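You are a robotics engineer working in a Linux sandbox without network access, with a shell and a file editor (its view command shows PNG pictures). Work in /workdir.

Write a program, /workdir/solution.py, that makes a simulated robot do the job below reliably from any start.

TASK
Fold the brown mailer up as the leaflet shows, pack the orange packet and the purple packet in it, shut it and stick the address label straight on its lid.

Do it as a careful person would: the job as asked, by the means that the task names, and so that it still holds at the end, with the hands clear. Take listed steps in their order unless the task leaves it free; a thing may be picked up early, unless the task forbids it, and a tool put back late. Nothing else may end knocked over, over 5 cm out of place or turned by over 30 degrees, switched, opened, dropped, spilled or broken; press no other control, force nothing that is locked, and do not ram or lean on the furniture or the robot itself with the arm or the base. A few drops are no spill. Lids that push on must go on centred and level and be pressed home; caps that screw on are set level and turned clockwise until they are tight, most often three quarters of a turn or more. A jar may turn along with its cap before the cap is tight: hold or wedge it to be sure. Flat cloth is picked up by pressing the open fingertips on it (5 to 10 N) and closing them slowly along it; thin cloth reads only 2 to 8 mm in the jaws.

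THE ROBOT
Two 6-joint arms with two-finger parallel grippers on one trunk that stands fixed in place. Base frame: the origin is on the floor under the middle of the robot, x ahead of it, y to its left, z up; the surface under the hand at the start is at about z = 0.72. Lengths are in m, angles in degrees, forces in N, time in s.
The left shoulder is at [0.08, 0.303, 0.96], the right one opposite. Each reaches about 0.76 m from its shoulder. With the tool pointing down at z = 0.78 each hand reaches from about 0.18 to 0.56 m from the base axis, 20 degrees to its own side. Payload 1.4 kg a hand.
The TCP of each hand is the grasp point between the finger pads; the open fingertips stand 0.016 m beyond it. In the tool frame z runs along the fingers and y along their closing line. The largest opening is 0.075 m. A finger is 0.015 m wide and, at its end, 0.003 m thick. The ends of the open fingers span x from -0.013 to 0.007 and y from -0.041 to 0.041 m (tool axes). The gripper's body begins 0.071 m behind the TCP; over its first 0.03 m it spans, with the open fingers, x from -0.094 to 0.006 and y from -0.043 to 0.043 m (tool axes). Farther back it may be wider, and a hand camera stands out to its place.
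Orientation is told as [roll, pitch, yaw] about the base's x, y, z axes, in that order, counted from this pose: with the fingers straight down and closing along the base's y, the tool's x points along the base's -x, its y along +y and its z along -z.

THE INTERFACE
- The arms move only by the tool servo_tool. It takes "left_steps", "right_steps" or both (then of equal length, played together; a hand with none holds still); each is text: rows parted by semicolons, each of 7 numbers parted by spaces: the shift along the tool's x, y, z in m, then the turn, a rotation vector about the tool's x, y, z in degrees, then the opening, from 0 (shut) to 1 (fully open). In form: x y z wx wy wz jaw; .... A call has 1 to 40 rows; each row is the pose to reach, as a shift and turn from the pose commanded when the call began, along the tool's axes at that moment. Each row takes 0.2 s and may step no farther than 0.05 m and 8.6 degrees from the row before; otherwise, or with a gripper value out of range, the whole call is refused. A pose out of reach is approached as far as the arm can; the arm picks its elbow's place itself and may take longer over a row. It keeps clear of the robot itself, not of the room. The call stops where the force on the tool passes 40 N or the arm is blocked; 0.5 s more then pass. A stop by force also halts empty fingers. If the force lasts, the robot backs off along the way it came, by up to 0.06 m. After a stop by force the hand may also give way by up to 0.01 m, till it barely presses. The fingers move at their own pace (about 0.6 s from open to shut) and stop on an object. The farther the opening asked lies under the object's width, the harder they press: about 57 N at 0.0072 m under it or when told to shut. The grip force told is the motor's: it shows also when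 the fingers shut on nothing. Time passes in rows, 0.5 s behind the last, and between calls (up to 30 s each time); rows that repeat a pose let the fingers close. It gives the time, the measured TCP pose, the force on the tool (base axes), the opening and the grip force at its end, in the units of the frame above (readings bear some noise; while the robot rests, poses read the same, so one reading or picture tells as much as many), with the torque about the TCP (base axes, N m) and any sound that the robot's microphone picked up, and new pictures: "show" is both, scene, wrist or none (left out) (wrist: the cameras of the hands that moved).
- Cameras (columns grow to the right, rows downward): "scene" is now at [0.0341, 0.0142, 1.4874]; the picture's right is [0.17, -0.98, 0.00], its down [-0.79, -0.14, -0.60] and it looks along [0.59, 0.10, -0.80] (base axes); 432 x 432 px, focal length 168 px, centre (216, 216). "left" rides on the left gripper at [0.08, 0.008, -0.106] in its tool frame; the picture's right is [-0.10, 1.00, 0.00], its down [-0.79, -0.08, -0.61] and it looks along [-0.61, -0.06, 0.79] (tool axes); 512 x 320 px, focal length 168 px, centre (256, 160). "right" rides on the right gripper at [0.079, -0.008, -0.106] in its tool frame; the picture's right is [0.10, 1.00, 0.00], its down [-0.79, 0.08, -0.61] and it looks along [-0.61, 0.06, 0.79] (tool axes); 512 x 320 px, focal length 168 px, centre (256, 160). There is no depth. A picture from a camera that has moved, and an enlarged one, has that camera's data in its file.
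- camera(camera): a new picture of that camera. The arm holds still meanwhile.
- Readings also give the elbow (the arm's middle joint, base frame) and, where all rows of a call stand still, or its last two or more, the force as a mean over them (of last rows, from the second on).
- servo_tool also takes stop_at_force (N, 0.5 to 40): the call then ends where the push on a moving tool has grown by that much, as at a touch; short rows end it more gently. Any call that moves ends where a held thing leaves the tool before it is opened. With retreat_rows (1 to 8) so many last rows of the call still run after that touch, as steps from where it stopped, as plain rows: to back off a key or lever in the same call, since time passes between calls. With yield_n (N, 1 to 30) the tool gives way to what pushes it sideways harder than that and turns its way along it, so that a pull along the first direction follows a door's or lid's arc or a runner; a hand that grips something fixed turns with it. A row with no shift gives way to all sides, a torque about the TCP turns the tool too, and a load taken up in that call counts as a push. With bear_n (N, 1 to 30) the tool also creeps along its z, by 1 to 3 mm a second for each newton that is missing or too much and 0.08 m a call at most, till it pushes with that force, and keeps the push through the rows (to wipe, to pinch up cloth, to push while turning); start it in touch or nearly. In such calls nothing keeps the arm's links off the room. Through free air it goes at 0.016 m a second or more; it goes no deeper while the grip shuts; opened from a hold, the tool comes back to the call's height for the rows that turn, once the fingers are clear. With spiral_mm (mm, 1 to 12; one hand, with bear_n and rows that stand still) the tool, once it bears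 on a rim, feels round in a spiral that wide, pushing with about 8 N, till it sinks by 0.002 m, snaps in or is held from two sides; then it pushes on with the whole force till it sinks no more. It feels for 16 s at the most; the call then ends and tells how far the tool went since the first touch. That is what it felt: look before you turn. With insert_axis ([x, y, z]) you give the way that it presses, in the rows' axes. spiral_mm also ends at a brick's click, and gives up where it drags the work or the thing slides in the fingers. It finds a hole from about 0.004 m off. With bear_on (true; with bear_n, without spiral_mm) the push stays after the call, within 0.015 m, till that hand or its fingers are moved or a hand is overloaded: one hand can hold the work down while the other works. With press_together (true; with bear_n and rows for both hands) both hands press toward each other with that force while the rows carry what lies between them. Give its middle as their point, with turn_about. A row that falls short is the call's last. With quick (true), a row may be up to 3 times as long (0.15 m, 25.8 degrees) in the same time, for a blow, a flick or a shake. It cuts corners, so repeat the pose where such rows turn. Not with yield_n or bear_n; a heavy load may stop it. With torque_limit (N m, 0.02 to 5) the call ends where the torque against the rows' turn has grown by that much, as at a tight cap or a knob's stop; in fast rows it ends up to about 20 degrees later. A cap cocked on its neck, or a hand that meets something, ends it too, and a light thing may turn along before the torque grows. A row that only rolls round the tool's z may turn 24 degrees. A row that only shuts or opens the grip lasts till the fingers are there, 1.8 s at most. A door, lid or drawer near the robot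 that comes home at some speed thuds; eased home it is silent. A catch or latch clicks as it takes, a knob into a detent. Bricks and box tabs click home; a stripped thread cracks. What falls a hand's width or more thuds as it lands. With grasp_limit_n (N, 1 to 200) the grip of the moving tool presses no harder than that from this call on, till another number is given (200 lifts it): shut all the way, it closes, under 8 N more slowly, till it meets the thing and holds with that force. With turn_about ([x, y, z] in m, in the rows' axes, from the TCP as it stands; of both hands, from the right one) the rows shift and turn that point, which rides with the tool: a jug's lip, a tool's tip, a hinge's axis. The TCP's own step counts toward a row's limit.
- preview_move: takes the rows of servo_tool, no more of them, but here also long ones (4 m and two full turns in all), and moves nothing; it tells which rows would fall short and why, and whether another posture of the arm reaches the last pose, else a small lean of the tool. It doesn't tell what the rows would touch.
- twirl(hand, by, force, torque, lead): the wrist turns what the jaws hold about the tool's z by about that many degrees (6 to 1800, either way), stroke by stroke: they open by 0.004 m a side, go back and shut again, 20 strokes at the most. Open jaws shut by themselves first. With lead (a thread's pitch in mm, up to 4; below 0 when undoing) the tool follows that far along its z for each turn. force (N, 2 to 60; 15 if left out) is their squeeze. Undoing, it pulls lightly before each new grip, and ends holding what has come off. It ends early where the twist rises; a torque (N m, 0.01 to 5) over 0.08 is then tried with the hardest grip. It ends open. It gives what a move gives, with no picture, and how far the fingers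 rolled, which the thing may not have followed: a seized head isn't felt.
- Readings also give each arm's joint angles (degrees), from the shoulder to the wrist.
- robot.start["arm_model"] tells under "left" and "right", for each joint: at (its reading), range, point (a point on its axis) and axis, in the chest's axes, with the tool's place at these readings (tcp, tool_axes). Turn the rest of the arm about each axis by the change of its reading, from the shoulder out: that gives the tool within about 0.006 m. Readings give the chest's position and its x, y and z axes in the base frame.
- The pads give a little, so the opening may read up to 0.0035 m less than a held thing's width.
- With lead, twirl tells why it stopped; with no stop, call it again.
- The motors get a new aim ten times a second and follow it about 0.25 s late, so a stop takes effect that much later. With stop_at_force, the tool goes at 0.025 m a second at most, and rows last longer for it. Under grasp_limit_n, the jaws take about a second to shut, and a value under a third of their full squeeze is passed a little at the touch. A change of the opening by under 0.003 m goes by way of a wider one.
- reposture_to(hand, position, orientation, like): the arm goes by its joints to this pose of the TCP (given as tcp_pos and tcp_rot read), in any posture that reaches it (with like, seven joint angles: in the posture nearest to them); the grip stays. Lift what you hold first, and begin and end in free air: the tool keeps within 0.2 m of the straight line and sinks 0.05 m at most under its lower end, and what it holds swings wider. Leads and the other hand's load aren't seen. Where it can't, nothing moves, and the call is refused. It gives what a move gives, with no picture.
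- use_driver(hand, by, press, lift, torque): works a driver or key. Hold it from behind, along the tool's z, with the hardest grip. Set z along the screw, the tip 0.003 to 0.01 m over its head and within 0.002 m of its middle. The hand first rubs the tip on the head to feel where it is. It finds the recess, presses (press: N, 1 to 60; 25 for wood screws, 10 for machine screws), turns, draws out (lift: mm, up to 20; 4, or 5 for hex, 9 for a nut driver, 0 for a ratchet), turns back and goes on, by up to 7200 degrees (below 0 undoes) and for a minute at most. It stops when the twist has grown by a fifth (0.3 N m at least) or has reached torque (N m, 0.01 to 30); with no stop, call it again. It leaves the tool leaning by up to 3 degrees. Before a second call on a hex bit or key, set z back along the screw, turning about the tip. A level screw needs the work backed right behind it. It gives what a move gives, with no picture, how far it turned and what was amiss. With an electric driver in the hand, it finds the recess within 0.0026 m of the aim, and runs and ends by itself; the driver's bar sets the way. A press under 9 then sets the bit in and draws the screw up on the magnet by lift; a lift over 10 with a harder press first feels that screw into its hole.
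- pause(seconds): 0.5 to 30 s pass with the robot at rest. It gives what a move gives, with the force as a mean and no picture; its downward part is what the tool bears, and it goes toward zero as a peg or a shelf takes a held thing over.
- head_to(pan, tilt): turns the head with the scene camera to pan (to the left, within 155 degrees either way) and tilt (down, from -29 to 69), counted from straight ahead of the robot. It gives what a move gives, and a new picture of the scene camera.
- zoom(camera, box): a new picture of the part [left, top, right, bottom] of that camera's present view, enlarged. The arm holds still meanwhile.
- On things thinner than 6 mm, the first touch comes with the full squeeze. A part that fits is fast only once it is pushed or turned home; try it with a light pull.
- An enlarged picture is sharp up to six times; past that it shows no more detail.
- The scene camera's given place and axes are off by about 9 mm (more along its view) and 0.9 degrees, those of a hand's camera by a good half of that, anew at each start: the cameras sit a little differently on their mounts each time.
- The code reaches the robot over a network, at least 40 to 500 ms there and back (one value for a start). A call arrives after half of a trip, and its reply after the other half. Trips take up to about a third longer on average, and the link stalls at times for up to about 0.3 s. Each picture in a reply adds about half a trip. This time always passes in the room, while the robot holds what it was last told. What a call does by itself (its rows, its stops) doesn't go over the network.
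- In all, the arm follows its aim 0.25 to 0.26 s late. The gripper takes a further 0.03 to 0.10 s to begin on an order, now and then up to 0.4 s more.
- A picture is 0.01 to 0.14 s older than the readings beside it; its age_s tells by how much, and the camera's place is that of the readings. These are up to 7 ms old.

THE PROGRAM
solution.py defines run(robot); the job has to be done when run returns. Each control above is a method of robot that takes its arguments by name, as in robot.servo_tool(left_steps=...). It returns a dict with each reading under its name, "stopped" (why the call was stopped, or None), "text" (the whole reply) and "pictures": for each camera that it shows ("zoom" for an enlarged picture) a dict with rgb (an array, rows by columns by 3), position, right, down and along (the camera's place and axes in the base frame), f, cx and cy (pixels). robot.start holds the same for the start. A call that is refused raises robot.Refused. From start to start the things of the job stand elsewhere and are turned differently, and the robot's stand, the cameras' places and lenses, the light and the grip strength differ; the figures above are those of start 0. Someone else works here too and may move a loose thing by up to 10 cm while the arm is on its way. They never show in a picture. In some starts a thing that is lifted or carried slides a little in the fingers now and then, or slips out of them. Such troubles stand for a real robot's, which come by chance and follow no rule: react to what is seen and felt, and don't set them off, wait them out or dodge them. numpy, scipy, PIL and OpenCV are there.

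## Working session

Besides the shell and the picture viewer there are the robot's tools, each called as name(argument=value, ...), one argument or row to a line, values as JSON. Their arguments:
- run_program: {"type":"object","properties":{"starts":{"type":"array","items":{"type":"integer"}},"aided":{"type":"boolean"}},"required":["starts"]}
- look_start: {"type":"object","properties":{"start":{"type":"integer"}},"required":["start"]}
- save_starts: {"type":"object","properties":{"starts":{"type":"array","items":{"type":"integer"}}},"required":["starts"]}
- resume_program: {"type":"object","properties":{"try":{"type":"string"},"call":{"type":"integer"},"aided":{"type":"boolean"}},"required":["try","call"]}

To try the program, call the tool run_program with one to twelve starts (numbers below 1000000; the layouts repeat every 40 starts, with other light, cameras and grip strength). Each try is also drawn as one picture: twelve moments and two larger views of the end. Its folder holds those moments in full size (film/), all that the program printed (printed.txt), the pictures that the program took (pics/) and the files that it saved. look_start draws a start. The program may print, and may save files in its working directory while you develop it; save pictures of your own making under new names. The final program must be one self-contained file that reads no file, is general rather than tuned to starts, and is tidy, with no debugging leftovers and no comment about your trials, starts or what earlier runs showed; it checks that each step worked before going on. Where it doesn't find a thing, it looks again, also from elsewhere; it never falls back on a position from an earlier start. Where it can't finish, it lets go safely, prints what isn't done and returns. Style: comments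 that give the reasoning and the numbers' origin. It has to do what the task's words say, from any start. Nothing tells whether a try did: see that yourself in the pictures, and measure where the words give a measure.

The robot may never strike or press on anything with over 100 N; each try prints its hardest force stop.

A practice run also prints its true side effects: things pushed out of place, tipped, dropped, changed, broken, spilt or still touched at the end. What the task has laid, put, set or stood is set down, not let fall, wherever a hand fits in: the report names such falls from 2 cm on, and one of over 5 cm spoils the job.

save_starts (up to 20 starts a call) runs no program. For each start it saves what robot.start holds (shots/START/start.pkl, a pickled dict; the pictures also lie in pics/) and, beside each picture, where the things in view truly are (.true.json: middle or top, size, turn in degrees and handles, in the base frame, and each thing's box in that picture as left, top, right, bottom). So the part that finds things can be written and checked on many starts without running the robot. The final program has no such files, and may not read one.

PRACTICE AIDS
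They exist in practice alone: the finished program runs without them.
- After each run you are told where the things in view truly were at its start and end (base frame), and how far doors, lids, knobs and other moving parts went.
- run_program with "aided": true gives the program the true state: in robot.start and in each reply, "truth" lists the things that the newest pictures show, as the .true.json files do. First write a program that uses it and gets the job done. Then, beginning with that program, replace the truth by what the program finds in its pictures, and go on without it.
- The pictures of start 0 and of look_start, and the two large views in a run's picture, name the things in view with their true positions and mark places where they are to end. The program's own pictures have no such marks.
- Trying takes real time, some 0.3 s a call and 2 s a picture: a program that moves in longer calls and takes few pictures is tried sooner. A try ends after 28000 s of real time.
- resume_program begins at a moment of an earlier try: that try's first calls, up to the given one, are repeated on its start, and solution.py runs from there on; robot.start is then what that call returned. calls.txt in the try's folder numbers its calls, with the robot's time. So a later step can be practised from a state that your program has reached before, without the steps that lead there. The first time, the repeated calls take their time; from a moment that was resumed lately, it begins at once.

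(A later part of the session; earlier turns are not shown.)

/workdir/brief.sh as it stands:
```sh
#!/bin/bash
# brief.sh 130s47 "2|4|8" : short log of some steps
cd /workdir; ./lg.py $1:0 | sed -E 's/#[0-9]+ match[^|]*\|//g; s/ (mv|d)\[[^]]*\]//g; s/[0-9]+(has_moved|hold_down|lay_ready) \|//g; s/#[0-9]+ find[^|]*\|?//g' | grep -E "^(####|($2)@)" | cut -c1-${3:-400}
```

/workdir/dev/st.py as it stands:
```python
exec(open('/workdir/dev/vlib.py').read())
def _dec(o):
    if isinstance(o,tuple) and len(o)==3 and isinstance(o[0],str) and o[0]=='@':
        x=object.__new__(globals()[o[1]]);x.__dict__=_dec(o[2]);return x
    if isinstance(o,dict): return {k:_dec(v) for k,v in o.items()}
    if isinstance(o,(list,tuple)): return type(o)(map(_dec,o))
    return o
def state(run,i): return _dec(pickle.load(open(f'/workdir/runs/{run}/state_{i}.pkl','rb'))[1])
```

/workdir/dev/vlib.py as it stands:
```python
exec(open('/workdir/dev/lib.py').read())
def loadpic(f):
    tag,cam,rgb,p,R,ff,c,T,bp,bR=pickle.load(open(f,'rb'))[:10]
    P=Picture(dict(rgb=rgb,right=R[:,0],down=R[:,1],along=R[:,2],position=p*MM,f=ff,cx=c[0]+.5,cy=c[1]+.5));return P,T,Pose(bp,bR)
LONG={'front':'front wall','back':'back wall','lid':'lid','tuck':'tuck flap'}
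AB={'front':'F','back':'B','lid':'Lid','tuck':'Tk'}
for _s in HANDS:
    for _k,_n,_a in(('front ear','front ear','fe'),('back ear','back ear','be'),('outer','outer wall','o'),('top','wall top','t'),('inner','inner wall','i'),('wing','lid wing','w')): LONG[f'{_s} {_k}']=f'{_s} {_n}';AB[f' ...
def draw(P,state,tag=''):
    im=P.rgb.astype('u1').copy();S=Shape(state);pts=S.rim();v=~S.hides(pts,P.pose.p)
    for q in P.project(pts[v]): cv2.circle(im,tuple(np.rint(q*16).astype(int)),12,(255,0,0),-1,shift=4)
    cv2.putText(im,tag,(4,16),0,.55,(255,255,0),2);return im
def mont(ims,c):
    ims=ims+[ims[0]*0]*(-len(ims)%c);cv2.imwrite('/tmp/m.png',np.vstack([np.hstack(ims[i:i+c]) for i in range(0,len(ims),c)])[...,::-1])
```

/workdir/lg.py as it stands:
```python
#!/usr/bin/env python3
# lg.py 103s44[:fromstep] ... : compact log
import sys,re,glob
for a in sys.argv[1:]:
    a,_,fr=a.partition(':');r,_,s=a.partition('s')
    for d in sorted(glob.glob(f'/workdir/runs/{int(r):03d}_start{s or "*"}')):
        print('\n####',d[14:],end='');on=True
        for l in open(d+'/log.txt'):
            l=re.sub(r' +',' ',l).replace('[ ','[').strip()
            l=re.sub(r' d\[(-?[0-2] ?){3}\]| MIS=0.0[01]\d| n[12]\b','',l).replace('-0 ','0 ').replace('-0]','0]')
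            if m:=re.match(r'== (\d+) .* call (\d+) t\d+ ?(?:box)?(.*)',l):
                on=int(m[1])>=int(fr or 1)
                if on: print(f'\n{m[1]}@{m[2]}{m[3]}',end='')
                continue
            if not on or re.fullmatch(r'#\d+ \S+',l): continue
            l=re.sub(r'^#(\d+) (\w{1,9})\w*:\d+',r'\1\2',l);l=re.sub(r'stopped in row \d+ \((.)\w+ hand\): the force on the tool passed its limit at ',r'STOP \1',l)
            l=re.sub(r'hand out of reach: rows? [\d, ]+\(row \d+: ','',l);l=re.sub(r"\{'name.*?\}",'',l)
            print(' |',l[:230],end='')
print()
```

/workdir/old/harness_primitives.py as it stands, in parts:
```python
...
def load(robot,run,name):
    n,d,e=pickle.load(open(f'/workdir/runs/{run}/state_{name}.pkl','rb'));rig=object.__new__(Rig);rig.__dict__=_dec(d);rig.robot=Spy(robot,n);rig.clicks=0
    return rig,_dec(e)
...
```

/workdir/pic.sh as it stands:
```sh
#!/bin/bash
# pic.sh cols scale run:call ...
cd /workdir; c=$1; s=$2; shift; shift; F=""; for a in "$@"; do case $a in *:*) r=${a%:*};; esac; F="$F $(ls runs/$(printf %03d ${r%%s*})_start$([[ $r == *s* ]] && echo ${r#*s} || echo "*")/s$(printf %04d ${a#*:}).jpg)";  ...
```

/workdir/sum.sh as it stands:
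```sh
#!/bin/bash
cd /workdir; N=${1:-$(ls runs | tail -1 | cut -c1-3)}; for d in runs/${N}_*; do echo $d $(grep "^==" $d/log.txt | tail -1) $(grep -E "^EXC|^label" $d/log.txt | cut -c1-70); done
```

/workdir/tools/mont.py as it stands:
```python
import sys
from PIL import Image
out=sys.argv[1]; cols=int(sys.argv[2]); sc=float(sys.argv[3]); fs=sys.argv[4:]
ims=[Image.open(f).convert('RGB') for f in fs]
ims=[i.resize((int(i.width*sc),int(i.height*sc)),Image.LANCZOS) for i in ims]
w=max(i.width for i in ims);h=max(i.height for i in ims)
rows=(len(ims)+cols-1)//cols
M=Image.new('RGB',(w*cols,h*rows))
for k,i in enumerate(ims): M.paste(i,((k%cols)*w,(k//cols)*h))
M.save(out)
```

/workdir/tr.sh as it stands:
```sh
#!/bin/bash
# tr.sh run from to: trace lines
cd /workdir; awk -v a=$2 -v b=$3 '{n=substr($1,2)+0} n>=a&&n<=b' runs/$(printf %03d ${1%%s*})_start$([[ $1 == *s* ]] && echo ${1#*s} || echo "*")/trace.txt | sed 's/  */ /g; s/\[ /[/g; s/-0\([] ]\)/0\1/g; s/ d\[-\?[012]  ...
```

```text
truly, at the start (base frame, m): brown mailer middle [0.428, 0.095, 0.721], turned -116.0 degrees; orange packet middle [0.383, 0.398, 0.728], turned 163.0 degrees; brown mailer inside top [0.431, 0.093, 0.723], turned -116.0 degrees; purple packet middle [0.609, 0.335, 0.728], turned -42.0 degrees; address label middle [0.471, -0.259, 0.795], turned -56.0 degrees; brown mailer right inner wall middle [0.351, -0.06, 0.721], turned to 0.0 degrees (shut 90.0, open 0.0); brown mailer right front ear middle [0.312, 0.037, 0.721], turned to -0.0 degrees (shut 90.0, open 0.0); brown mailer right wall top middle [0.365, -0.033, 0.721], turned to 0.0 degrees (shut 90.0, open 0.0); brown mailer right outer wall middle [0.378, -0.005, 0.721], turned to -0.0 degrees (shut 90.0, open 0.0); brown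 mailer left front ear middle [0.403, 0.222, 0.721], turned to -0.0 degrees (shut 90.0, open 0.0); brown mailer right back ear middle [0.453, -0.032, 0.721], turned to 0.0 degrees (shut 90.0, open 0.0); brown mailer front wall middle [0.356, 0.13, 0.721], turned to 0.0 degrees (shut 90.0, open 0.0); brown mailer left wall top middle [0.491, 0.222, 0.721], turned to 0.0 degrees (shut 90.0, open 0.0); brown mailer left inner wall middle [0.504, 0.249, 0.721], turned to 0.0 degrees (shut 90.0, open 0.0); brown mailer left outer wall middle [0.477, 0.194, 0.721], turned to -0.0 degrees (shut 90.0, open 0.0); brown mailer back wall middle [0.5, 0.059, 0.721], turned to -0.0 degrees (shut 90.0, open 0.0)
truly, at the end (base frame, m): brown mailer middle [0.394, -0.007, 0.721], turned -62.0 degrees; purple packet middle [0.394, -0.01, 0.747], turned -62.0 degrees; address label middle [0.405, -0.024, 0.776], turned -61.0 degrees; die spring middle [0.31, -0.584, 0.73], turned -90.0 degrees; side guide middle [0.4, -0.56, 0.728], turned -90.0 degrees; die spring middle [0.31, -0.636, 0.73], turned -90.0 degrees; side guide middle [0.4, -0.61, 0.728], turned -90.0 degrees; axle cap middle [0.395, 0.634, 0.742], turned 81.0 degrees; die spring middle [0.31, -0.688, 0.73], turned -90.0 degrees; pressure bar middle [0.405, -0.67, 0.726], turned -90.0 degrees; feed block middle [0.505, -0.575, 0.738], turned -90.0 degrees; die spring middle [0.31, -0.74, 0.73], turned -90.0 degrees; bobbin cradle middle [0.415, 0.68, 0.73], turned -90.0 degrees; paper bobbin middle [0.47, 0.71, 0.777], turned -118.0 degrees; pressure bar middle [0.405, -0.73, 0.726], turned -90.0 degrees; label feeder middle [0.511, -0.232, 0.757], turned -56.0 degrees
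truly, parts that move: brown mailer right inner wall turns from 90 (shut) to 0 (open) degrees: 0 at the start, -2.6 to 100.4 on the way, 94.5 at the end; brown mailer right front ear turns from 90 (shut) to 0 (open) degrees: -0 at the start, -30.5 to 152.1 on the way, 89.4 at the end; brown mailer right wall top turns from 90 (shut) to 0 (open) degrees: 0 at the start, -0.8 to 98.6 on the way, 84.7 at the end; brown mailer right outer wall turns from 90 (shut) to 0 (open) degrees: -0 at the start, -12.1 to 90.5 on the way, 89.5 at the end; brown mailer left front ear turns from 90 (shut) to 0 (open) degrees: -0 at the start, -30.5 to 156 on the way, 89.4 at the end; brown mailer right back ear turns from 90 (shut) to 0 (open) degrees: 0 at the start, -21.1 to 153.1 on the way, 89.4 at the end; brown mailer front wall turns from 90 (shut) to 0 (open) degrees: 0 at the start, 0 to 147.5 on the way, 84.9 at the end; brown mailer left wall top turns from 90 (shut) to 0 (open) degrees: 0 at the start, -0.6 to 98.3 on the way, 93.3 at the end

start 119: the program ran to its end; ended at 1581 s after 642 calls; force stops 1, the hardest at 40 N; side effects: none; picture: runs/141_start119/film.png
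truly, at the start (base frame, m): brown mailer middle [0.503, 0.015, 0.721], turned 150.0 degrees; orange packet middle [0.399, 0.351, 0.728], turned -101.0 degrees; brown mailer inside top [0.501, 0.011, 0.723], turned 150.0 degrees; purple packet middle [0.501, 0.295, 0.728], turned -44.0 degrees; address label middle [0.548, -0.329, 0.795], turned -114.0 degrees; brown mailer right lid wing middle [0.344, -0.078, 0.721], turned to 0.0 degrees (shut 90.0, open 0.0); brown mailer lid middle [0.425, -0.123, 0.721], turned to -0.0 degrees (shut 90.0, open 0.0); brown mailer tuck flap middle [0.388, -0.188, 0.721], turned to -0.0 degrees (shut 90.0, open 0.0); brown mailer right back ear middle [0.375, -0.003, 0.721], turned to 0.0 degrees (shut 90.0, open 0.0); brown mailer back wall middle [0.463, -0.055, 0.721], turned to -0.0 degrees (shut 90.0, open 0.0); brown mailer right outer wall middle [0.406, 0.07, 0.721], turned to -0.0 degrees (shut 90.0, open 0.0); brown mailer right wall top middle [0.38, 0.085, 0.721], turned to 0.0 degrees (shut 90.0, open 0.0); brown mailer left lid wing middle [0.504, -0.169, 0.721], turned to 0.0 degrees (shut 90.0, open 0.0); brown mailer right inner wall middle [0.353, 0.1, 0.721], turned to 0.0 degrees (shut 90.0, open 0.0); brown mailer left back ear middle [0.553, -0.104, 0.721], turned to 0.0 degrees (shut 90.0, open 0.0); brown mailer right front ear middle [0.452, 0.134, 0.721], turned to -0.0 degrees (shut 90.0, open 0.0)
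truly, at the end (base frame, m): brown mailer middle [0.39, -0.008, 0.721], turned -64.0 degrees; orange packet middle [0.39, -0.011, 0.731], turned 117.0 degrees; purple packet middle [0.392, -0.014, 0.747], turned -63.0 degrees; address label middle [0.397, -0.024, 0.776], turned -64.0 degrees; axle cap middle [0.395, 0.534, 0.742], turned 81.0 degrees; wooden hub middle [0.34, 0.615, 0.746], turned -118.0 degrees; bobbin cradle middle [0.415, 0.58, 0.73], turned -90.0 degrees; die spring middle [0.31, -0.684, 0.73], turned -90.0 degrees; paper bobbin middle [0.47, 0.61, 0.777], turned -118.0 degrees; side guide middle [0.4, -0.66, 0.728], turned -90.0 degrees; die spring middle [0.31, -0.736, 0.73], turned -90.0 degrees; side guide middle [0.4, -0.71, 0.728], turned -90.0 degrees; feed block middle [0.505, -0.675, 0.738], turned -90.0 degrees; label feeder middle [0.592, -0.349, 0.757], turned -114.0 degrees; die spring middle [0.31, -0.788, 0.73], turned -90.0 degrees; pressure bar middle [0.405, -0.77, 0.726], turned -90.0 degrees
truly, parts that move: brown mailer right lid wing turns from 90 (shut) to 0 (open) degrees: 0 at the start, 0 to 161.7 on the way, 95.7 at the end; brown mailer lid turns from 90 (shut) to 0 (open) degrees: -0 at the start, -4.8 to 94.2 on the way, 94.1 at the end; brown mailer tuck flap turns from 90 (shut) to 0 (open) degrees: -0 at the start, -1.4 to 127 on the way, 85 at the end; brown mailer right back ear turns from 90 (shut) to 0 (open) degrees: 0 at the start, -26.1 to 153.2 on the way, 89.4 at the end; brown mailer back wall turns from 90 (shut) to 0 (open) degrees: -0 at the start, -0.1 to 147.2 on the way, 88.5 at the end; brown mailer right outer wall turns from 90 (shut) to 0 (open) degrees: -0 at the start, -1 to 90.5 on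 the way, 89.5 at the end; brown mailer right wall top turns from 90 (shut) to 0 (open) degrees: 0 at the start, -0.6 to 98 on the way, 81.4 at the end; brown mailer left lid wing turns from 90 (shut) to 0 (open) degrees: 0 at the start, 0 to 160.5 on the way, 92.9 at the end

start 124: the program ran to its end; ended at 1108 s after 534 calls; force stops 0; side effects: none; picture: runs/141_start124/film.png
truly, at the start (base frame, m): brown mailer middle [0.482, 0.138, 0.721], turned 153.0 degrees; orange packet middle [0.371, 0.377, 0.728], turned -80.0 degrees; brown mailer inside top [0.48, 0.135, 0.723], turned 153.0 degrees; purple packet middle [0.54, 0.371, 0.728], turned 140.0 degrees; address label middle [0.551, -0.284, 0.795], turned -58.0 degrees; brown mailer right lid wing middle [0.328, 0.039, 0.721], turned to 0.0 degrees (shut 90.0, open 0.0); brown mailer right front ear middle [0.427, 0.255, 0.721], turned to -0.0 degrees (shut 90.0, open 0.0); brown mailer tuck flap middle [0.375, -0.069, 0.721], turned to -0.0 degrees (shut 90.0, open 0.0); brown mailer lid middle [0.41, -0.003, 0.721], turned to -0.0 degrees (shut 90.0, open 0.0); brown mailer right inner wall middle [0.329, 0.217, 0.721], turned to 0.0 degrees (shut 90.0, open 0.0); brown mailer right wall top middle [0.356, 0.203, 0.721], turned to 0.0 degrees (shut 90.0, open 0.0); brown mailer right back ear middle [0.355, 0.115, 0.721], turned to 0.0 degrees (shut 90.0, open 0.0); brown mailer right outer wall middle [0.384, 0.189, 0.721], turned to -0.0 degrees (shut 90.0, open 0.0); brown mailer back wall middle [0.445, 0.067, 0.721], turned to -0.0 degrees (shut 90.0, open 0.0); brown mailer front wall middle [0.519, 0.209, 0.721], turned to 0.0 degrees (shut 90.0, open 0.0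); brown mailer left lid wing middle [0.491, -0.045, 0.721], turned to 0.0 degrees (shut 90.0, open 0.0)
truly, at the end (base frame, m): brown mailer middle [0.394, -0.017, 0.721], turned -68.0 degrees; purple packet middle [0.393, -0.02, 0.747], turned 111.0 degrees; address label middle [0.402, -0.035, 0.776], turned -68.0 degrees; die spring middle [0.36, -0.584, 0.73], turned -90.0 degrees; die spring middle [0.36, -0.636, 0.73], turned -90.0 degrees; side guide middle [0.45, -0.56, 0.728], turned -90.0 degrees; side guide middle [0.45, -0.61, 0.728], turned -90.0 degrees; die spring middle [0.36, -0.688, 0.73], turned -90.0 degrees; axle cap middle [0.445, 0.634, 0.742], turned 81.0 degrees; pressure bar middle [0.455, -0.67, 0.726], turned -90.0 degrees; die spring middle [0.36, -0.74, 0.73], turned -90.0 degrees; bobbin cradle middle [0.465, 0.68, 0.73], turned -90.0 degrees; feed block middle [0.555, -0.575, 0.738], turned -90.0 degrees; pressure bar middle [0.455, -0.73, 0.726], turned -90.0 degrees; paper bobbin middle [0.52, 0.71, 0.777], turned -118.0 degrees; brown mailer right front ear middle [0.394, -0.103, 0.749], turned to 89.4 degrees (shut 90.0, open 0.0)
truly, parts that move: brown mailer right lid wing turns from 90 (shut) to 0 (open) degrees: 0 at the start, -0.1 to 161.5 on the way, 93.3 at the end; brown mailer right front ear turns from 90 (shut) to 0 (open) degrees: -0 at the start, -27.9 to 154.2 on the way, 89.4 at the end; brown mailer tuck flap turns from 90 (shut) to 0 (open) degrees: -0 at the start, -0.8 to 125.6 on the way, 84.5 at the end; brown mailer lid turns from 90 (shut) to 0 (open) degrees: -0 at the start, -4.9 to 94.5 on the way, 94.5 at the end; brown mailer right inner wall turns from 90 (shut) to 0 (open) degrees: 0 at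 the start, -4.9 to 107.1 on the way, 96.1 at the end; brown mailer right wall top turns from 90 (shut) to 0 (open) degrees: 0 at the start, -0.6 to 99 on the way, 83.1 at the end; brown mailer right back ear turns from 90 (shut) to 0 (open) degrees: 0 at the start, -24.2 to 154.4 on the way, 89.4 at the end; brown mailer right outer wall turns from 90 (shut) to 0 (open) degrees: -0 at the start, -0.4 to 90.5 on the way, 89.5 at the end
```

```bash
cd /workdir && ./sum.sh; ./brief.sh 141s139 "15|16" 200; echo; ./brief.sh 141s116 "1|2|3|4|5|6" 200; echo; ./brief.sh 141s110 "4|5|6|7|8|9" 200
```

```text
runs/141_start109 == 19 END call 624 t1518 box [396 -14] -64 label [20.2 4. ] -0.0 {'name': 'address label', 'centre': [0.413, -0.
runs/141_start110 == 9 roll the left wall over call 262 t554 box [382 37] -91 EXC Failed("the left wall's tabs do not take") ['roll_side:for _ in at
runs/141_start111 == 19 END call 563 t1229 box [396 -19] -70 label [19.3 0.8] 0.0 {'name': 'address label', 'centre': [0.412, -0.0
runs/141_start112 == 19 END call 583 t1324 box [395 -22] -68 label [21.1 6.2] -1.0 {'name': 'address label', 'centre': [0.422, -0.
runs/141_start114 == 19 END call 557 t1153 box [399 -15] -63 label [20.2 4. ] -0.0 {'name': 'address label', 'centre': [0.406, -0.
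runs/141_start115 == 19 END call 503 t1196 box [401 -22] -62 label [18.8 2. ] 0.0 {'name': 'address label', 'centre': [0.414, -0.0
runs/141_start116 == 6 turn the right ears in call 176 t339 box [377 41] -89 EXC Failed('the right ears do not stay turned in') ['turn_ears:for _ i
runs/141_start117 == 19 END call 476 t1296 box [400 -21] -65 label [20.5 3.3] 0.0 {'name': 'address label', 'centre': [0.421, -0.0
runs/141_start118 == 19 END call 529 t1291 box [394 -17] -64 label [20.2 1.7] 1.0 {'name': 'address label', 'centre': [0.405, -0.0
runs/141_start119 == 19 END call 641 t1581 box [400 -20] -66 label [17.4 -0.7] 0.0 {'name': 'address label', 'centre': [0.397, -0.0
runs/141_start124 == 19 END call 533 t1108 box [397 -19] -69 label [19.7 0.7] -0.0 {'name': 'address label', 'centre': [0.402, -0.
runs/141_start139 == 19 END call 642 t1378 box [405 -22] -70 label [20.7 3.8] -1.0 {'name': 'address label', 'centre': [0.426, -0.
#### 141_start139
15@413 [409 60] -94 |     437has_moved Lw=98. | 445pack | #446 match is_packed:4 [405 54] -92 c0.49
16@446 [403 62] -92 |    463pack | #464 match is_packed:4 [430 -12] -59 c0.03

#### 141_start116
1@34 [383 122] -95 |    68lay_ready
2@70 [379 131] -84 | 77raise_fro F=5. | 84raise_fro F=12. | 91raise_fro F=17. | 101raise_fro F=25. | 106raise_fro F=46. | 120raise_fro F=88. Lfe=-19. Rfe=-20. | 131square_up
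3@131 [388 133] -85 | 146break_bac B=23
4@146 [382 133] -86 | 152raise_bac B=81 | 161raise_bac B=86
5@162 [377 134] -84 | 176square_up B=79
6@176 [377 41] -89 | 178has_moved B=79. |  ! 182 turn_ear:17 STOP r56 N | ! 183 turn_ear:17 STOP r43 N | 208turn_ears F=83. B=86. Rbe=8. Rw=23. | ! 210 turn_ear:18 right the arm would meet the robot's

#### 141_start110
4@159 [382 54] -86 | 165raise_bac B=73 Lid=19. | 173raise_bac B=86
5@174 [374 55] -84 | 184square_up
6@184 [376 32] -89 | 186has_moved B=84. | ! 188 hold_down:14 the left forearm leant on something, up to 6 N | 189hold_down B=66. | 208turn_ears F=80. B=73. Rfe=91. Rbe=84.
7@208 [377 32] -89 |  ! 220 turn_ear:17 STOP r40 N | 235turn_ears Lfe=99. Lbe=69. Rfe=86/91 | 249turn_ears Lbe=86.
8@249 [382 36] -91 | 262raise_sid Lo=47 Lt=33
9@262 [382 37] -91 | 269right_wal F=88. B=80. | ! 271 right_walls:24 the right forearm leant on something, up to 5 N | ! 275 right_walls:24 the right forearm leant on something, up to 5 N | 281right_w
```

```bash
cd /workdir && ./lg.py 141s139:16; ./tr.sh 141s139 447 464; ./pic.sh 3 1 141s139:449 451 455 463 464; ls runs/141_start139/s04[4-6]*.jpg
```

```text
#### 141_start139
16@446 [403 62] -92 | #448 match likeliest:1 [622 324] 156 c0.82 | #449 find purple packet [622 323] 162 c0.96 | #451 match pack:13 [622 326] -18 c0.94 | 463pack mv[111 52 33] | #464 match is_packed:4 [430 -12] -59 c0.03
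17@464 [450 -52] -59 | ! 473 drag:17 STOP r40 N | 483square_up mv[46 -16 -7] | 495square_up mv[9 14 -3] | 505square_up mv[8 13 -3] | ! limit 506 hold_down:8 left 1 of 11 | ! limit 508 hold_down:12 left 1 of 7 | 518shut_mail d[4 -5 0] MIS=0.127 Lid=36. Tk=35 | 519has_moved mv[-4 4 0] | 542shut_mail MIS=0.042 Tk=68 | 543has_moved mv[-1 -1 2] | 568shut_mail d[-3 12 -1] Lid=100/95 Tk=89 | 569has_moved mv[2 -12 1] | 571shut_mail Lid=85/95 Tk=99
18@573 [406 49] -92 | #575 match likeliest:1 [450 -232] 84 c0.87 | #576 find label [452 -233] 89 c0.96 | 577stick_lab Lid=92 Tk=86 Lw=92 | 591square_up mv[-10 -1 -6] Rt=82/88 Ri=98/91 | 601square_up mv[-2 -1 -5] | #605 match take_label:11 [450 -236] -91 c0.93 d[0 -3 0] | ! limit 611 stick_label:15 right 1 of 14 | #612 match see_label:3 [413 -36] -67 c0.83 d[-3 -5 1] tilt26 | 613stick_lab Tk=86. | #632 match see_label:3 [414 -40] -71 c0.96 tilt3
19@642 [405 -22] -70 | label [20.7 3.8] -1.0  {'Rfe': 89.4, 'Rt': 88.7}
#447 park:3 |l [386 -178 229] e[-1 1 -1] F[-2 -2 -2] w74.7 |r [522 -140 230] e[-1 0 0] F[0 -1 0]
#450 pack:10 |l [272 199 76] e[-1 -1 1] F[-1 -9 1] w74.7
#452 carry_in:10 |l [276 200 7] e[0 -1 2] F[0 0 3] w74.7
#453 carry_in:11 |l [274 199 6] e[-1 -1 1] F[-1 -1 0] w47.3
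#454 carry_in:18 |l [208 -62 36] e[0 -1 0] F[1 4 -2] w47.2
#456 carry_in:21 |l [173 -61 79] e[0 -1 -1] F[0 0 -3] w47.2
#457 carry_in:23 d[-97 17 -34] |l [4 -15 75] e[0 0 1] F[1 -5 1] w47.2
#458 carry_in:24 d[-123 16 -33] |l [-1 -4 32] e[-5 -3 5] F[2 -6 10] w47.6
#459 carry_in:26 d[-123 16 -33] |l [3 -3 27] e[-1 -2 0] F[0 -2 2] w55.6
#460 carry_in:27 d[-123 16 -33] |l [173 -61 80] e[0 0 0] F[-1 -4 0] w9.3
#461 carry_in:28 d[-123 16 -33] |l [173 -62 108] e[0 -1 -2] F[-1 0 -2] w75.2
#462 park:3 d[-123 16 -33] |l [386 -179 230] e[0 0 0] F[-4 -3 -2] w75.2
runs/141_start139/s0445.jpg
runs/141_start139/s0446.jpg
runs/141_start139/s0448.jpg
runs/141_start139/s0449.jpg
runs/141_start139/s0451.jpg
runs/141_start139/s0455.jpg
runs/141_start139/s0463.jpg
runs/141_start139/s0464.jpg
```

```bash
cd /workdir && ./lg.py 141s116:5 ; ./lg.py 141s116:6 | head -20; ./tr.sh 141s116 162 190; echo; ./lg.py 141s110:3;./lg.py 141s110:4; ./lg.py 141s110:6; ./tr.sh 141s110 159 166;  ./tr.sh 141s110 184 192
```

```text
#### 141_start116
5@162 [377 134] -84 | 176square_up mv[-11 5 1] B=79
6@176 [377 41] -89 | 178has_moved B=79. | 181hold_down mv[2 3 0] | ! 182 turn_ear:17 STOP r56 N | ! 183 turn_ear:17 STOP r43 N | 208turn_ears mv[-45 38 -59] F=83. B=86. Rbe=8. Rw=23. | ! 210 turn_ear:18 right the arm would meet the robot's body; short by 0.006 m and 5.0 degrees) | ! 211 turn_ear:19 right the arm would meet the robot's body; short by 0.01 m and 4.0 degrees) | ! 230 turn_ears:8 right the arm would meet the robot's body; short by 0.018 m and 6.0 degrees) | 231turn_ears B=81. Rbe=90/38 | ! 239 turn_ears:8 right the arm would meet the robot's body; short by 0.005 m and 1.0 degrees) | 249turn_ears mv[-5 -1 1] | EXC Failed('the right ears do not stay turned in') ['turn_ears:for _ in attempts(4, f"the {hand}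 ears d', 'attempts:raise Failed(complaint)']

#### 141_start116
6@176 [377 41] -89 | 178has_moved B=79. | 181hold_down mv[2 3 0] | ! 182 turn_ear:17 STOP r56 N | ! 183 turn_ear:17 STOP r43 N | 208turn_ears mv[-45 38 -59] F=83. B=86. Rbe=8. Rw=23. | ! 210 turn_ear:18 right the arm would meet the robot's body; short by 0.006 m and 5.0 degrees) | ! 211 turn_ear:19 right the arm would meet the robot's body; short by 0.01 m and 4.0 degrees) | ! 230 turn_ears:8 right the arm would meet the robot's body; short by 0.018 m and 6.0 degrees) | 231turn_ears B=81. Rbe=90/38 | ! 239 turn_ears:8 right the arm would meet the robot's body; short by 0.005 m and 1.0 degrees) | 249turn_ears mv[-5 -1 1] | EXC Failed('the right ears do not stay turned in') ['turn_ears:for _ in attempts(4, f"the {hand} ears d', 'attempts:raise Failed(complaint)']
#162 raise_back_wall:15 Lbe=-3 |r [171 -35 119] e[1 0 -1] F[-3 5 -1] w71.8
#163 drag:4 |l [159 -8 17] e[-1 0 2] F[3 -3 3] |r [159 -9 17] e[-1 -1 2] F[0 1 2]
#164 drag:5 |l [160 -9 1] e[0 -1 2] F[0 -3 8] |r [160 -9 1] e[0 -1 2] F[2 -3 2]
#165 drag:17 d[-7 1 0] |l [145 -10 1] e[12 1 4] F[4 0 6] |r [172 -12 0] e[-19 16 6] F[-7 0 14]
#166 drag:17 d[-20 0 1] |l [130 -9 1] e[16 0 4] F[4 -3 6] |r [187 -14 0] e[-23 20 7] F[-6 1 14]
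#167 drag:17 d[-36 0 2] |l [113 -8 1] e[17 0 4] F[5 -3 11] |r [205 -19 -1] e[-24 23 7] F[-7 1 13]
#168 drag:17 d[-54 0 3] |l [93 -7 1] e[16 0 4] F[5 -2 8] |r [226 -26 -1] e[-22 24 6] F[-8 3 12]
#169 drag:17 d[-71 0 4] |l [75 -7 1] e[15 0 4] F[6 -3 9] |r [244 -33 -1] e[-21 24 6] F[-7 4 14]
#170 drag:17 d[-86 1 4] |l [58 -6 1] e[16 1 4] F[5 -2 8] |r [261 -38 -1] e[-20 25 5] F[-7 2 15]
#171 drag:17 d[-93 1 5] |l [50 -7 1] e[16 1 4] F[6 -2 8] |r [268 -40 -2] e[-20 25 5] F[-8 3 17]
#172 drag:17 d[-93 1 5] |l [50 -7 1] e[16 1 4] F[3 4 8] |r [268 -40 -2] e[-21 26 5] F[-7 4 16]
#173 drag:17 d[-93 1 5] |l [50 -7 1] e[16 2 4] F[4 3 8] |r [268 -40 -2] e[-21 27 5] F[-7 3 16]
#174 drag:22 d[-94 1 5] |l [53 -6 91] e[3 0 0] F[-1 1 -3] |r [267 -40 88] e[-1 0 -1] F[0 1 -2]
#175 square_up:13 d[10 -6 -1] |l [171 -36 119] e[1 -1 -1] F[0 4 -1] |r [172 -34 119] e[2 1 -1] F[-1 4 0]
#177 hold_floor:3 B=78 |l [22 12 88] e[0 -1 0] F[3 -6 2]
#179 hold_floor:3 |l [21 12 14] e[-1 -1 2] F[1 -2 4]
#180 hold_floor:3 d[-2 -4 0] |l [22 9 0] e[-24 27 22] F[3 -5 27]
#183 turn_ear:17 d[-3 -5 0] H4 |r [120 84 52] e[0 0 0] F[3 0 12]
#185 turn_ear:18 d[-4 -6 0] H1 |r [119 84 50] e[0 0 0] F[3 -7 14]
#186 turn_ear:19 d[1 18 23] B=89 Lid=-1 Rbe=2 H1 |r [72 13 13] e[1 -6 -6] F[1 0 2]
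#187 turn_ear:19 d[1 18 23] B=84 H1 |r [71 15 14] e[0 -7 -8] F[0 -2 1]
#189 turn_ear:21 d[2 19 24] H1 |r [155 27 30] e[-1 -7 -8] F[-1 2 -3]


#### 141_start110
3@144 [389 54] -86 | 159break_bac B=22
4@159 [382 54] -86 | 165raise_bac B=73 Lid=19. | 173raise_bac mv[-1 -7 2] B=86
5@174 [374 55] -84 | 184square_up mv[-2 4 1]
6@184 [376 32] -89 | 186has_moved B=84. | ! 188 hold_down:14 the left forearm leant on something, up to 6 N | 189hold_down B=66. | 208turn_ears F=80. B=73. Rfe=91. Rbe=84.
7@208 [377 32] -89 | 214hold_down mv[-2 3 0] | ! 220 turn_ear:17 STOP r40 N | 235turn_ears mv[-2 2 -2] Lfe=99. Lbe=69. Rfe=86/91 | 249turn_ears Lbe=86.
8@249 [382 36] -91 | 262raise_sid Lo=47 Lt=33
9@262 [382 37] -91 | 269right_wal F=88. B=80. | ! 271 right_walls:24 the right forearm leant on something, up to 5 N | ! 275 right_walls:24 the right forearm leant on something, up to 5 N | 281right_wal Lfe=95. | 302roll_side Lfe=94/89 Lt=52/38 Li=61 | ! 436 roll_over:28 STOP r40 N | EXC Failed("the left wall's tabs do not take") ['roll_side:for _ in attempts(5, f"the {hand} wall\'s', 'attempts:raise Failed(complaint)']

#### 141_start110
4@159 [382 54] -86 | 165raise_bac B=73 Lid=19. | 173raise_bac mv[-1 -7 2] B=86
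5@174 [374 55] -84 | 184square_up mv[-2 4 1]
6@184 [376 32] -89 | 186has_moved B=84. | ! 188 hold_down:14 the left forearm leant on something, up to 6 N | 189hold_down B=66. | 208turn_ears F=80. B=73. Rfe=91. Rbe=84.
7@208 [377 32] -89 | 214hold_down mv[-2 3 0] | ! 220 turn_ear:17 STOP r40 N | 235turn_ears mv[-2 2 -2] Lfe=99. Lbe=69. Rfe=86/91 | 249turn_ears Lbe=86.
8@249 [382 36] -91 | 262raise_sid Lo=47 Lt=33
9@262 [382 37] -91 | 269right_wal F=88. B=80. | ! 271 right_walls:24 the right forearm leant on something, up to 5 N | ! 275 right_walls:24 the right forearm leant on something, up to 5 N | 281right_wal Lfe=95. | 302roll_side Lfe=94/89 Lt=52/38 Li=61 | ! 436 roll_over:28 STOP r40 N | EXC Failed("the left wall's tabs do not take") ['roll_side:for _ in attempts(5, f"the {hand} wall\'s', 'attempts:raise Failed(complaint)']

#### 141_start110
6@184 [376 32] -89 | 186has_moved B=84. | ! 188 hold_down:14 the left forearm leant on something, up to 6 N | 189hold_down B=66. | 208turn_ears F=80. B=73. Rfe=91. Rbe=84.
7@208 [377 32] -89 | 214hold_down mv[-2 3 0] | ! 220 turn_ear:17 STOP r40 N | 235turn_ears mv[-2 2 -2] Lfe=99. Lbe=69. Rfe=86/91 | 249turn_ears Lbe=86.
8@249 [382 36] -91 | 262raise_sid Lo=47 Lt=33
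9@262 [382 37] -91 | 269right_wal F=88. B=80. | ! 271 right_walls:24 the right forearm leant on something, up to 5 N | ! 275 right_walls:24 the right forearm leant on something, up to 5 N | 281right_wal Lfe=95. | 302roll_side Lfe=94/89 Lt=52/38 Li=61 | ! 436 roll_over:28 STOP r40 N | EXC Failed("the left wall's tabs do not take") ['roll_side:for _ in attempts(5, f"the {hand} wall\'s', 'attempts:raise Failed(complaint)']
#160 swing_back_wall:1 |l [88 214 37] e[0 2 0] F[-2 8 -3] H20
#162 swing_back_wall:3 Lid=34 Lw=4 |l [88 -45 75] e[0 3 0] F[-1 4 0] H19
#164 swing_back_wall:6 Lid=20 Lw=2 |l [160 111 139] e[3 2 -1] F[-1 3 -2] H20
#166 push_back_wall:4 B=72 |l [55 82 40] e[1 1 1] F[0 -9 2] H19
#185 hold_floor:3 B=84 |l [22 11 87] e[0 -2 -1] F[3 -4 2]
#187 hold_floor:3 B=77 Lid=27 |l [18 18 18] e[-4 5 6] F[0 -1 6]
#188 hold_floor:3 B=65 Lid=21 |l [21 16 1] e[-25 34 23] F[2 -4 22]
#190 turn_ear:17 H22 |r [106 80 9] e[2 1 1] F[1 -8 2]
#191 turn_ear:18 B=74 Rbe=89 H22 |r [83 17 20] e[2 1 0] F[2 3 -2]
#192 turn_ear:19 Rbe=103 H21 |r [71 18 20] e[1 -1 1] F[3 2 2]
```

```bash
cd /workdir && ./pic.sh 4 1 141s139:451 455 463 464; python3 - <<'E'
import pickle
for n in (437,455,463):
    d=pickle.load(open(f'/workdir/runs/141_start139/s{n:04d}.pkl','rb'))
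    for k,v in d[7].items():
        if 'packet' in k or k=='brown mailer': print(n,{a:b for a,b in v.items() if a in('name','centre','yaw','tilt')})
E
./tr.sh 141s139 413 446 | cut -c1-120 | tail -14
```

```text
437 {'name': 'brown mailer', 'centre': [0.419, 0.062, 0.721], 'yaw': -93.0, 'tilt': 0}
437 {'name': 'orange packet', 'centre': [0.369, 0.263, 0.759], 'yaw': 88.0, 'tilt': 9}
437 {'name': 'purple packet', 'centre': [0.629, 0.328, 0.728], 'yaw': 163.0, 'tilt': 0}
455 {'name': 'brown mailer', 'centre': [0.412, 0.063, 0.721], 'yaw': -92.0, 'tilt': 0}
455 {'name': 'orange packet', 'centre': [0.417, 0.057, 0.731], 'yaw': 88.0, 'tilt': 0}
455 {'name': 'purple packet', 'centre': [0.36, 0.266, 0.749], 'yaw': 90.0, 'tilt': 17}
463 {'name': 'brown mailer', 'centre': [0.461, -0.05, 0.721], 'yaw': -59.0, 'tilt': 0}
463 {'name': 'orange packet', 'centre': [0.467, -0.053, 0.731], 'yaw': 120.0, 'tilt': 0}
463 {'name': 'purple packet', 'centre': [0.404, 0.05, 0.76], 'yaw': 83.0, 'tilt': 42}
#427 drag:17 |l [214 202 11] e[-5 35 25] F[0 2 6]
#428 drag:22 |l [212 201 100] e[-2 -1 -1] F[-1 0 -3]
#429 park:3 |l [383 -194 229] e[-1 1 -1] F[2 3 1]
#432 pack:10 |l [208 213 77] e[1 0 2] F[0 -11 0] w75.1
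#434 carry_in:10 |l [211 216 14] e[0 3 9] F[-1 -11 13] w74.9
#435 carry_in:11 |l [210 214 6] e[-1 0 1] F[-1 -8 1] w47.4
#436 carry_in:18 |l [208 -62 36] e[0 -1 -1] F[1 5 -3] w47.4
#438 carry_in:21 |l [172 -62 79] e[-1 -1 -1] F[0 0 -4] w47.4
#439 carry_in:23 |l [4 -14 76] e[0 1 1] F[2 -5 1] w47.4
#440 carry_in:24 |l [4 0 13] e[0 0 2] F[2 -3 4] w47.3
#441 carry_in:26 d[1 6 -1] tilt1 |l [4 2 13] e[0 2 3] F[2 -2 3] w56.4
#442 carry_in:27 d[1 6 -1] |l [174 -62 80] e[1 -1 0] F[0 -2 1] w10.4
#443 carry_in:28 d[1 6 -1] |l [173 -61 109] e[0 -1 -1] F[1 -1 -3] w74.7
#444 park:3 d[1 6 -1] |l [383 -194 229] e[-1 0 -1] F[-4 -4 -3] w74.7
```

View /tmp/m.png

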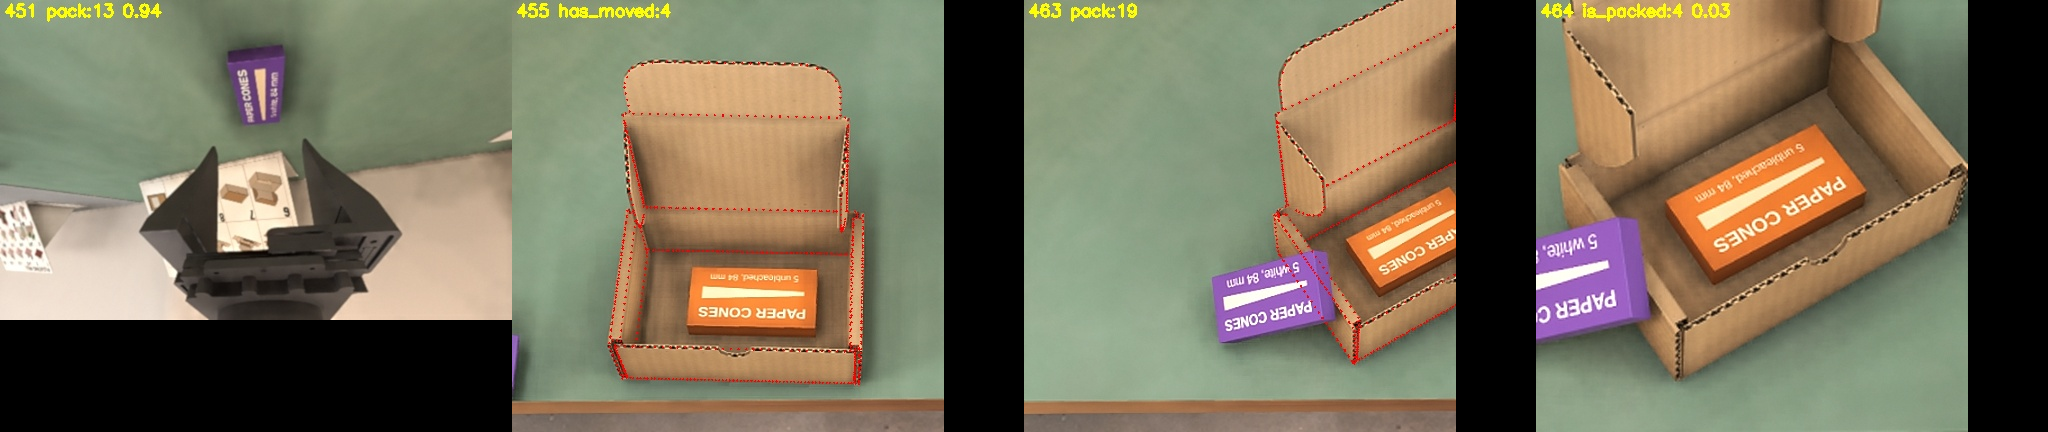

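```bash
cd /workdir && for f in runs/1[34]*_*/trace.txt; do echo -n "${f:5:12} "; grep -m1 "swing_back_wall:3" $f | cut -d' ' -f4- | cut -c1-80; done | grep "|" | tail -42; cat dev/dry.py | head -70
```

```text
130_start47/ d[2 -1 1] Lid=12 Lo=0 Lw=4 |l [ 88 -44  76] e[1 4 0] F[2 5 1] H24
130_start53/ d[0 0 0] Lid=11 Lw=4 |l [ 88 -43  76] e[0 4 1] F[ 2 -1  0] H21
130_start54/ d[0 -1 1] |l [ 89 -48  75] e[1 0 0] F[-2  4  0] H22
130_start57/ 130_start61/ d[-0 0 -0] Lid=12 Lw=6 |l [ 88 -44  76] e[1 3 1] F[1 6 2] w0.2 H22
130_start66/ d[-0 1 0] Lid=11 Lo=0 Lw=5 |l [ 88 -45  76] e[0 3 0] F[0 4 2] H20
130_start73/ d[1 -2 0] Lid=12 Lw=5 |l [ 87 -44  75] e[0 4 0] F[1 4 2] H23
131_start45/ 131_start46/ 131_start53/ 131_start54/ 132_start45/ 132_start46/ 132_start53/ 132_start57/ 132_start66/ 132_start73/ 133_start105 d[2 -1 0] Lid=12 Lw=2 |l [ 85 -43  77] e[-1  5  1] F[0 4 1] H27
133_start80/ d[0 0 0] Lid=13 Lw=5 Rbe=-2 |l [ 87 -43  75] e[ 0  5 -1] F[1 5 1] H23
133_start81/ d[0 1 -1] Lid=11 Lw=6 |l [ 89 -42  75] e[0 5 0] F[-1  5  0] H21
133_start82/ d[1 -0 -1] Lid=11 Lw=5 |l [ 88 -43  76] e[0 4 1] F[0 4 1] H19
133_start84/ d[1 1 0] Lid=12 Lbe=-2 Lw=6 Rbe=-2 |l [ 88 -44  74] e[ 0  4 -1] F[1 5 1] H22
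133_start88/ d[0 0 -1] Lid=12 Lbe=-2 Lw=6 Rbe=-2 |l [ 89 -44  75] e[1 4 0] F[-1  6 -1] H22
133_start89/ d[-1 1 -1] Lid=12 Lbe=-2 Lw=6 |l [ 87 -44  75] e[-1  4 -1] F[0 5 0] w0.2 H21
133_start90/ d[1 -0 0] Lid=12 Lw=4 |l [ 87 -42  76] e[-1  6  0] F[1 5 2] H22
133_start91/ d[0 1 -0] Lid=12 Lw=5 |l [ 88 -43  77] e[0 5 2] F[0 5 2] H22
133_start92/ d[1 -0 0] Lid=12 Lw=5 |l [ 87 -43  75] e[-1  5 -1] F[0 2 0] H25
133_start95/ d[-0 -1 1] Lid=11 Lw=5 |l [ 87 -44  76] e[-1  4  0] F[1 6 0] H23
133_start97/ d[1 1 -0] Lid=11 Lw=4 |l [ 86 -44  77] e[-1  4  1] F[2 2 2] H28
134_start100 d[-1 0 0] Lid=12 Rw=6 H22 |r [ 87 -43  76] e[-1  4  1] F[-1  5  1]
134_start102 d[0 1 -1] Lid=11 Lw=5 |l [ 88 -44  75] e[0 3 0] F[-2  4  1] H21
134_start103 d[1 -0 1] Lid=11 Lo=0 Lw=4 |l [ 87 -43  77] e[-1  5  1] F[1 1 1] H23
134_start104 d[1 1 -0] Lid=12 Lw=6 |l [ 88 -44  76] e[0 4 1] F[-1  5  0] H19
134_start105 d[2 -0 0] Lid=12 Lw=2 |l [ 85 -44  77] e[-1  4  1] F[0 5 1] H27
134_start107 d[1 -0 -0] |l [ 88 -48  76] e[0 0 0] F[-1  3 -1] H21
134_start108 d[1 0 0] Lid=12 Lw=6 |l [ 88 -43  76] e[0 4 0] F[1 4 0] H22
134_start84/ d[0 1 1] Lid=11 Lo=0 Lw=6 |l [ 88 -42  76] e[0 5 1] F[0 5 0] H24
134_start91/ d[0 1 -0] Lid=12 Lw=6 Rbe=-2 |l [ 87 -45  76] e[0 3 0] F[2 5 1] H22
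134_start96/ d[-0 1 0] Lid=12 Lbe=-2 Lw=6 |l [ 88 -43  76] e[0 4 1] F[-1  6  0] H23
134_start98/ d[1 0 -1] Lid=12 Lw=4 Rbe=-2 |l [ 86 -43  76] e[-1  5  0] F[0 6 0] H22
134_start99/ d[0 0 0] |l [ 89 -49  76] e[ 1 -1  0] F[-1  4 -1] H22
135_start84/ 136_start84/ 137_start84/ 138_start84/ 139_start84/ 140_start84/ 141_start109 d[1 -1 -0] |l [ 87 -49  75] e[ 0 -1  0] F[-2  3  1] H23
141_start110 d[-0 0 0] Lid=34 Lw=4 |l [ 88 -45  75] e[0 3 0] F[-1  4  0] H19
141_start111 d[0 -1 0] Lid=12 Lo=0 Lw=5 Rbe=-2 |l [ 87 -43  76] e[-1  4  0] F[-3  6 -1] H22
141_start112 d[2 -0 1] Lid=12 Lw=5 Rbe=-2 |l [ 89 -43  76] e[0 4 0] F[-1  5 -1] H22
141_start114 d[1 -0 0] Lid=12 Lw=5 |l [ 89 -43  75] e[ 2  5 -1] F[2 4 0] w0.2 H24
141_start115 d[1 -0 -0] Lid=12 Lw=5 Rbe=-2 |l [ 88 -44  75] e[-1  3  0] F[-1  4  1] H23
141_start116 d[1 -0 -1] Lid=12 Lw=5 |l [ 87 -43  77] e[0 5 1] F[-1  5  0] H21
141_start117 d[1 0 -0] Lid=12 Lw=6 |l [ 88 -43  75] e[0 4 0] F[-1  4  2] H21
141_start118 d[0 0 0] |l [ 89 -49  74] e[ 1 -1 -1] F[ 0  6 -2] H20
141_start119 d[-1 1 -1] Lid=12 Lw=4 Rbe=-2 |l [ 86 -42  76] e[-2  5  1] F[-1  6  0] H23
141_start124 d[0 1 -0] Lid=12 Lw=5 |l [ 87 -43  75] e[-1  5  0] F[0 6 0] H22
141_start139 d[0 0 0] Lid=12 Lw=6 Rbe=-2 |l [ 87 -45  75] e[ 0  3 -1] F[ 0  5 -1] H23
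exec(open('/workdir/dev/st.py').read());exec(open('/workdir/dev/handmodel.py').read())
def caller():
    f=sys._getframe(2)
    while f.f_code.co_name in ('go','move','play','send','follow','settle','<listcomp>','<dictcomp>','let_go','hold_down','press_over','drag','feel_edge'): f=f.f_back
    return f.f_code.co_name
NEAR=np.array([(-94,43,-100),(-94,-43,-100),(100,0,-148),(-44,43,-205),(-44,-43,-205)],float)
class DryRig(Rig):
    def __init__(s):
        s.arms={h:Arm(h) for h in HANDS};s.clicks=0;s.rec={};s.gaps=False
        for h,a in s.arms.items(): a.command=hand_at((240,455*SIDE[h],950),10*SIDE[h]);a.as_read=a.true=lambda p:p
        s.at={h:a.command for h,a in s.arms.items()}
    def tip(s,h): return s.arms[h].command
    def width(s,h): return 3
    def wait(s,t): pass
    def get_in_step(s,h): pass
    def play(s,rows,o):
        c=caller()
        if c=='roll_over': s.clicks+=1
        for row in rows:
            for h,(p,w) in row.items(): s.arms[h].command,s.arms[h].opening=p,w
            for h,(p,w) in row.items():
                q=inverse(h,p);r=np.minimum(q-JOINT_LOW,JOINT_HIGH-q);r[2]=min(r[2],q[2]-JOINT_LOW[2]-1)
                e=s.rec.setdefault(c,[(99,),999,999]);e[0]=min(e[0],(r.min(),h[0]+str(r.argmin())));e[1]=min(e[1],(p@NEAR)[:,0].min())
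            if s.gaps: e[2]=min(e[2],gap(*[arm_parts(h,s.arms[h].command,s.arms[h].opening) for h in HANDS])[0])
def pushing(h,tip,f): return tip
def press_over(bench,hand,on_wall,side,most): bench.go({hand:[on_wall(most)]})
def _look(b,hand='right',bent=None,camera=None):
    b.angles|={panel_name(k,hand):a for k,a in (bent or {}).items()};return b.side(hand)
Bench.look=_look
def dry(x,y,yaw,gaps=False,**ang):
    b=Bench(DryRig());b.box=b.home=on_table(x,y,yaw);b.rig.gaps=gaps;b.angles|=ang;b.go({h:[ASIDE] for h in HANDS});b.rig.rec={};return b
def report(b,room=6,body=135,g=15):
    return ' '.join(f'{c}:'+(f'{e[0][1]}={e[0][0]:.0f}' if e[0][0]<room else '')+(f' B{e[1]:.0f}' if e[1]<body else '')+(f' G{e[2]:.0f}' if e[2]<g else '') for c,e in b.rig.rec.items() if e[0][0]<room or e[1]<body or e[2]<g)
```

```bash
cd /workdir && cat dev/handmodel.py | head -40; ls dev; grep -l "HIGH\|footprint" dev/* 2>/dev/null
```

```text
# offline: point clouds of the hand for clearance checks
from scipy.spatial import cKDTree
def _box(lo,hi,s=11):
    g=np.stack(np.meshgrid(*[np.linspace(a,b,max(2,int((b-a)/s)+1)) for a,b in zip(lo,hi)]),-1).reshape(-1,3)
    return g[((g==lo)|(g==hi)).any(1)]
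def _cyl(a,b,r):
    a=np.array(a,float);b=np.array(b,float);d=unit(b-a);u=unit(np.cross(d,(.3,.5,.81)));v=np.cross(d,u)
    return np.array([a+(b-a)*t+r*(u*cos(k)+v*sin(k)) for t in np.linspace(0,1,int(np.linalg.norm(b-a)/16)+2) for k in range(0,360,30)]+[a,b])
import functools
@functools.cache
def finger_pts(op):
    P=[]
    for z in np.linspace(0,-80,21):
        x1=np.interp(-z,[0,80],[6,8]);x0=np.interp(-z,[0,42,66,80],[-6,-50,-92,-92]);y0=op/2-z*.05;y1=op/2+np.interp(-z,[0,26,60,80],[3.3,8.6,25,30])
        for x in np.linspace(x0,x1,int((x1-x0)/12)+2):
            for y in(y0,y1,-y0,-y1):P.append((x,y,z))
    return np.array(P)
BODY=np.vstack([_box((-94,-43,-100),(6,43,-83)),_cyl((-44,0,-100),(-44,0,-205),30),_box((-94,-15,-122),(-70,15,-100))])
CAM=np.vstack([_box((74,-18,-148),(102,18,-120)),_cyl((-14,0,-137),(80,0,-137),5)])
def arm_parts(h,T,op=0):
    q=inverse(h,T);b=arm_base(h);R=rz(q[0]);e=b+R@(20*X+ry(q[1])@(0,0,264));Rf=R@ry(q[1]+q[2]);w=e+Rf@(245,0,60);Rw=R@ry(q[1]+q[2]+q[3])
    return dict(finger=T@finger_pts(op),body=T@BODY,cam=T@CAM,fore=_cyl(e+Rf@(40,0,55),w,32),w4=Pose(w,Rw)@_cyl((0,-35,0),(0,35,0),30),w5=Pose(w,Rw)@_cyl((74,0,30),(74,0,88),30))
def gap(A,B):
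    a,b=np.vstack(list(A.values())),np.vstack(list(B.values()));d,j=cKDTree(a).query(b,distance_upper_bound=70);i=d.argmin()
    if not np.isfinite(d[i]): return (70,)
    nm=lambda P,i:list(P)[np.searchsorted(np.cumsum([len(v) for v in P.values()]),i,'right')]
    return d[i],nm(A,j[i]),nm(B,i)
base0.py
cardmodel.py
colours.py
design.py
drag_test.py
drags.py
dry.py
e1.py
e2.py
e3.py
ed.py
fit0.py
handmodel.py
harness.py
layouts.py
lib.py
reach.py
rolls.py
st.py
swept.py
vlib.py
x_label.py
x_lift.py
x_sab.py
x_seat.py
dev/design.py
dev/dry.py
```

```bash
cd /workdir && ./pic.sh 3 1 141s116:176 181 208; ls runs/141_start116/film | head -20; cat dev/st.py
```

```text
00_0s.png
01_23s.png
02_45s.png
03_77s.png
04_100s.png
05_131s.png
06_166s.png
07_207s.png
08_257s.png
09_347s.png
10_429s.png
11_521s.png
exec(open('/workdir/dev/vlib.py').read())
def _dec(o):
    if isinstance(o,tuple) and len(o)==3 and isinstance(o[0],str) and o[0]=='@':
        x=object.__new__(globals()[o[1]]);x.__dict__=_dec(o[2]);return x
    if isinstance(o,dict): return {k:_dec(v) for k,v in o.items()}
    if isinstance(o,(list,tuple)): return type(o)(map(_dec,o))
    return o
def state(run,i): return _dec(pickle.load(open(f'/workdir/runs/{run}/state_{i}.pkl','rb'))[1])
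```

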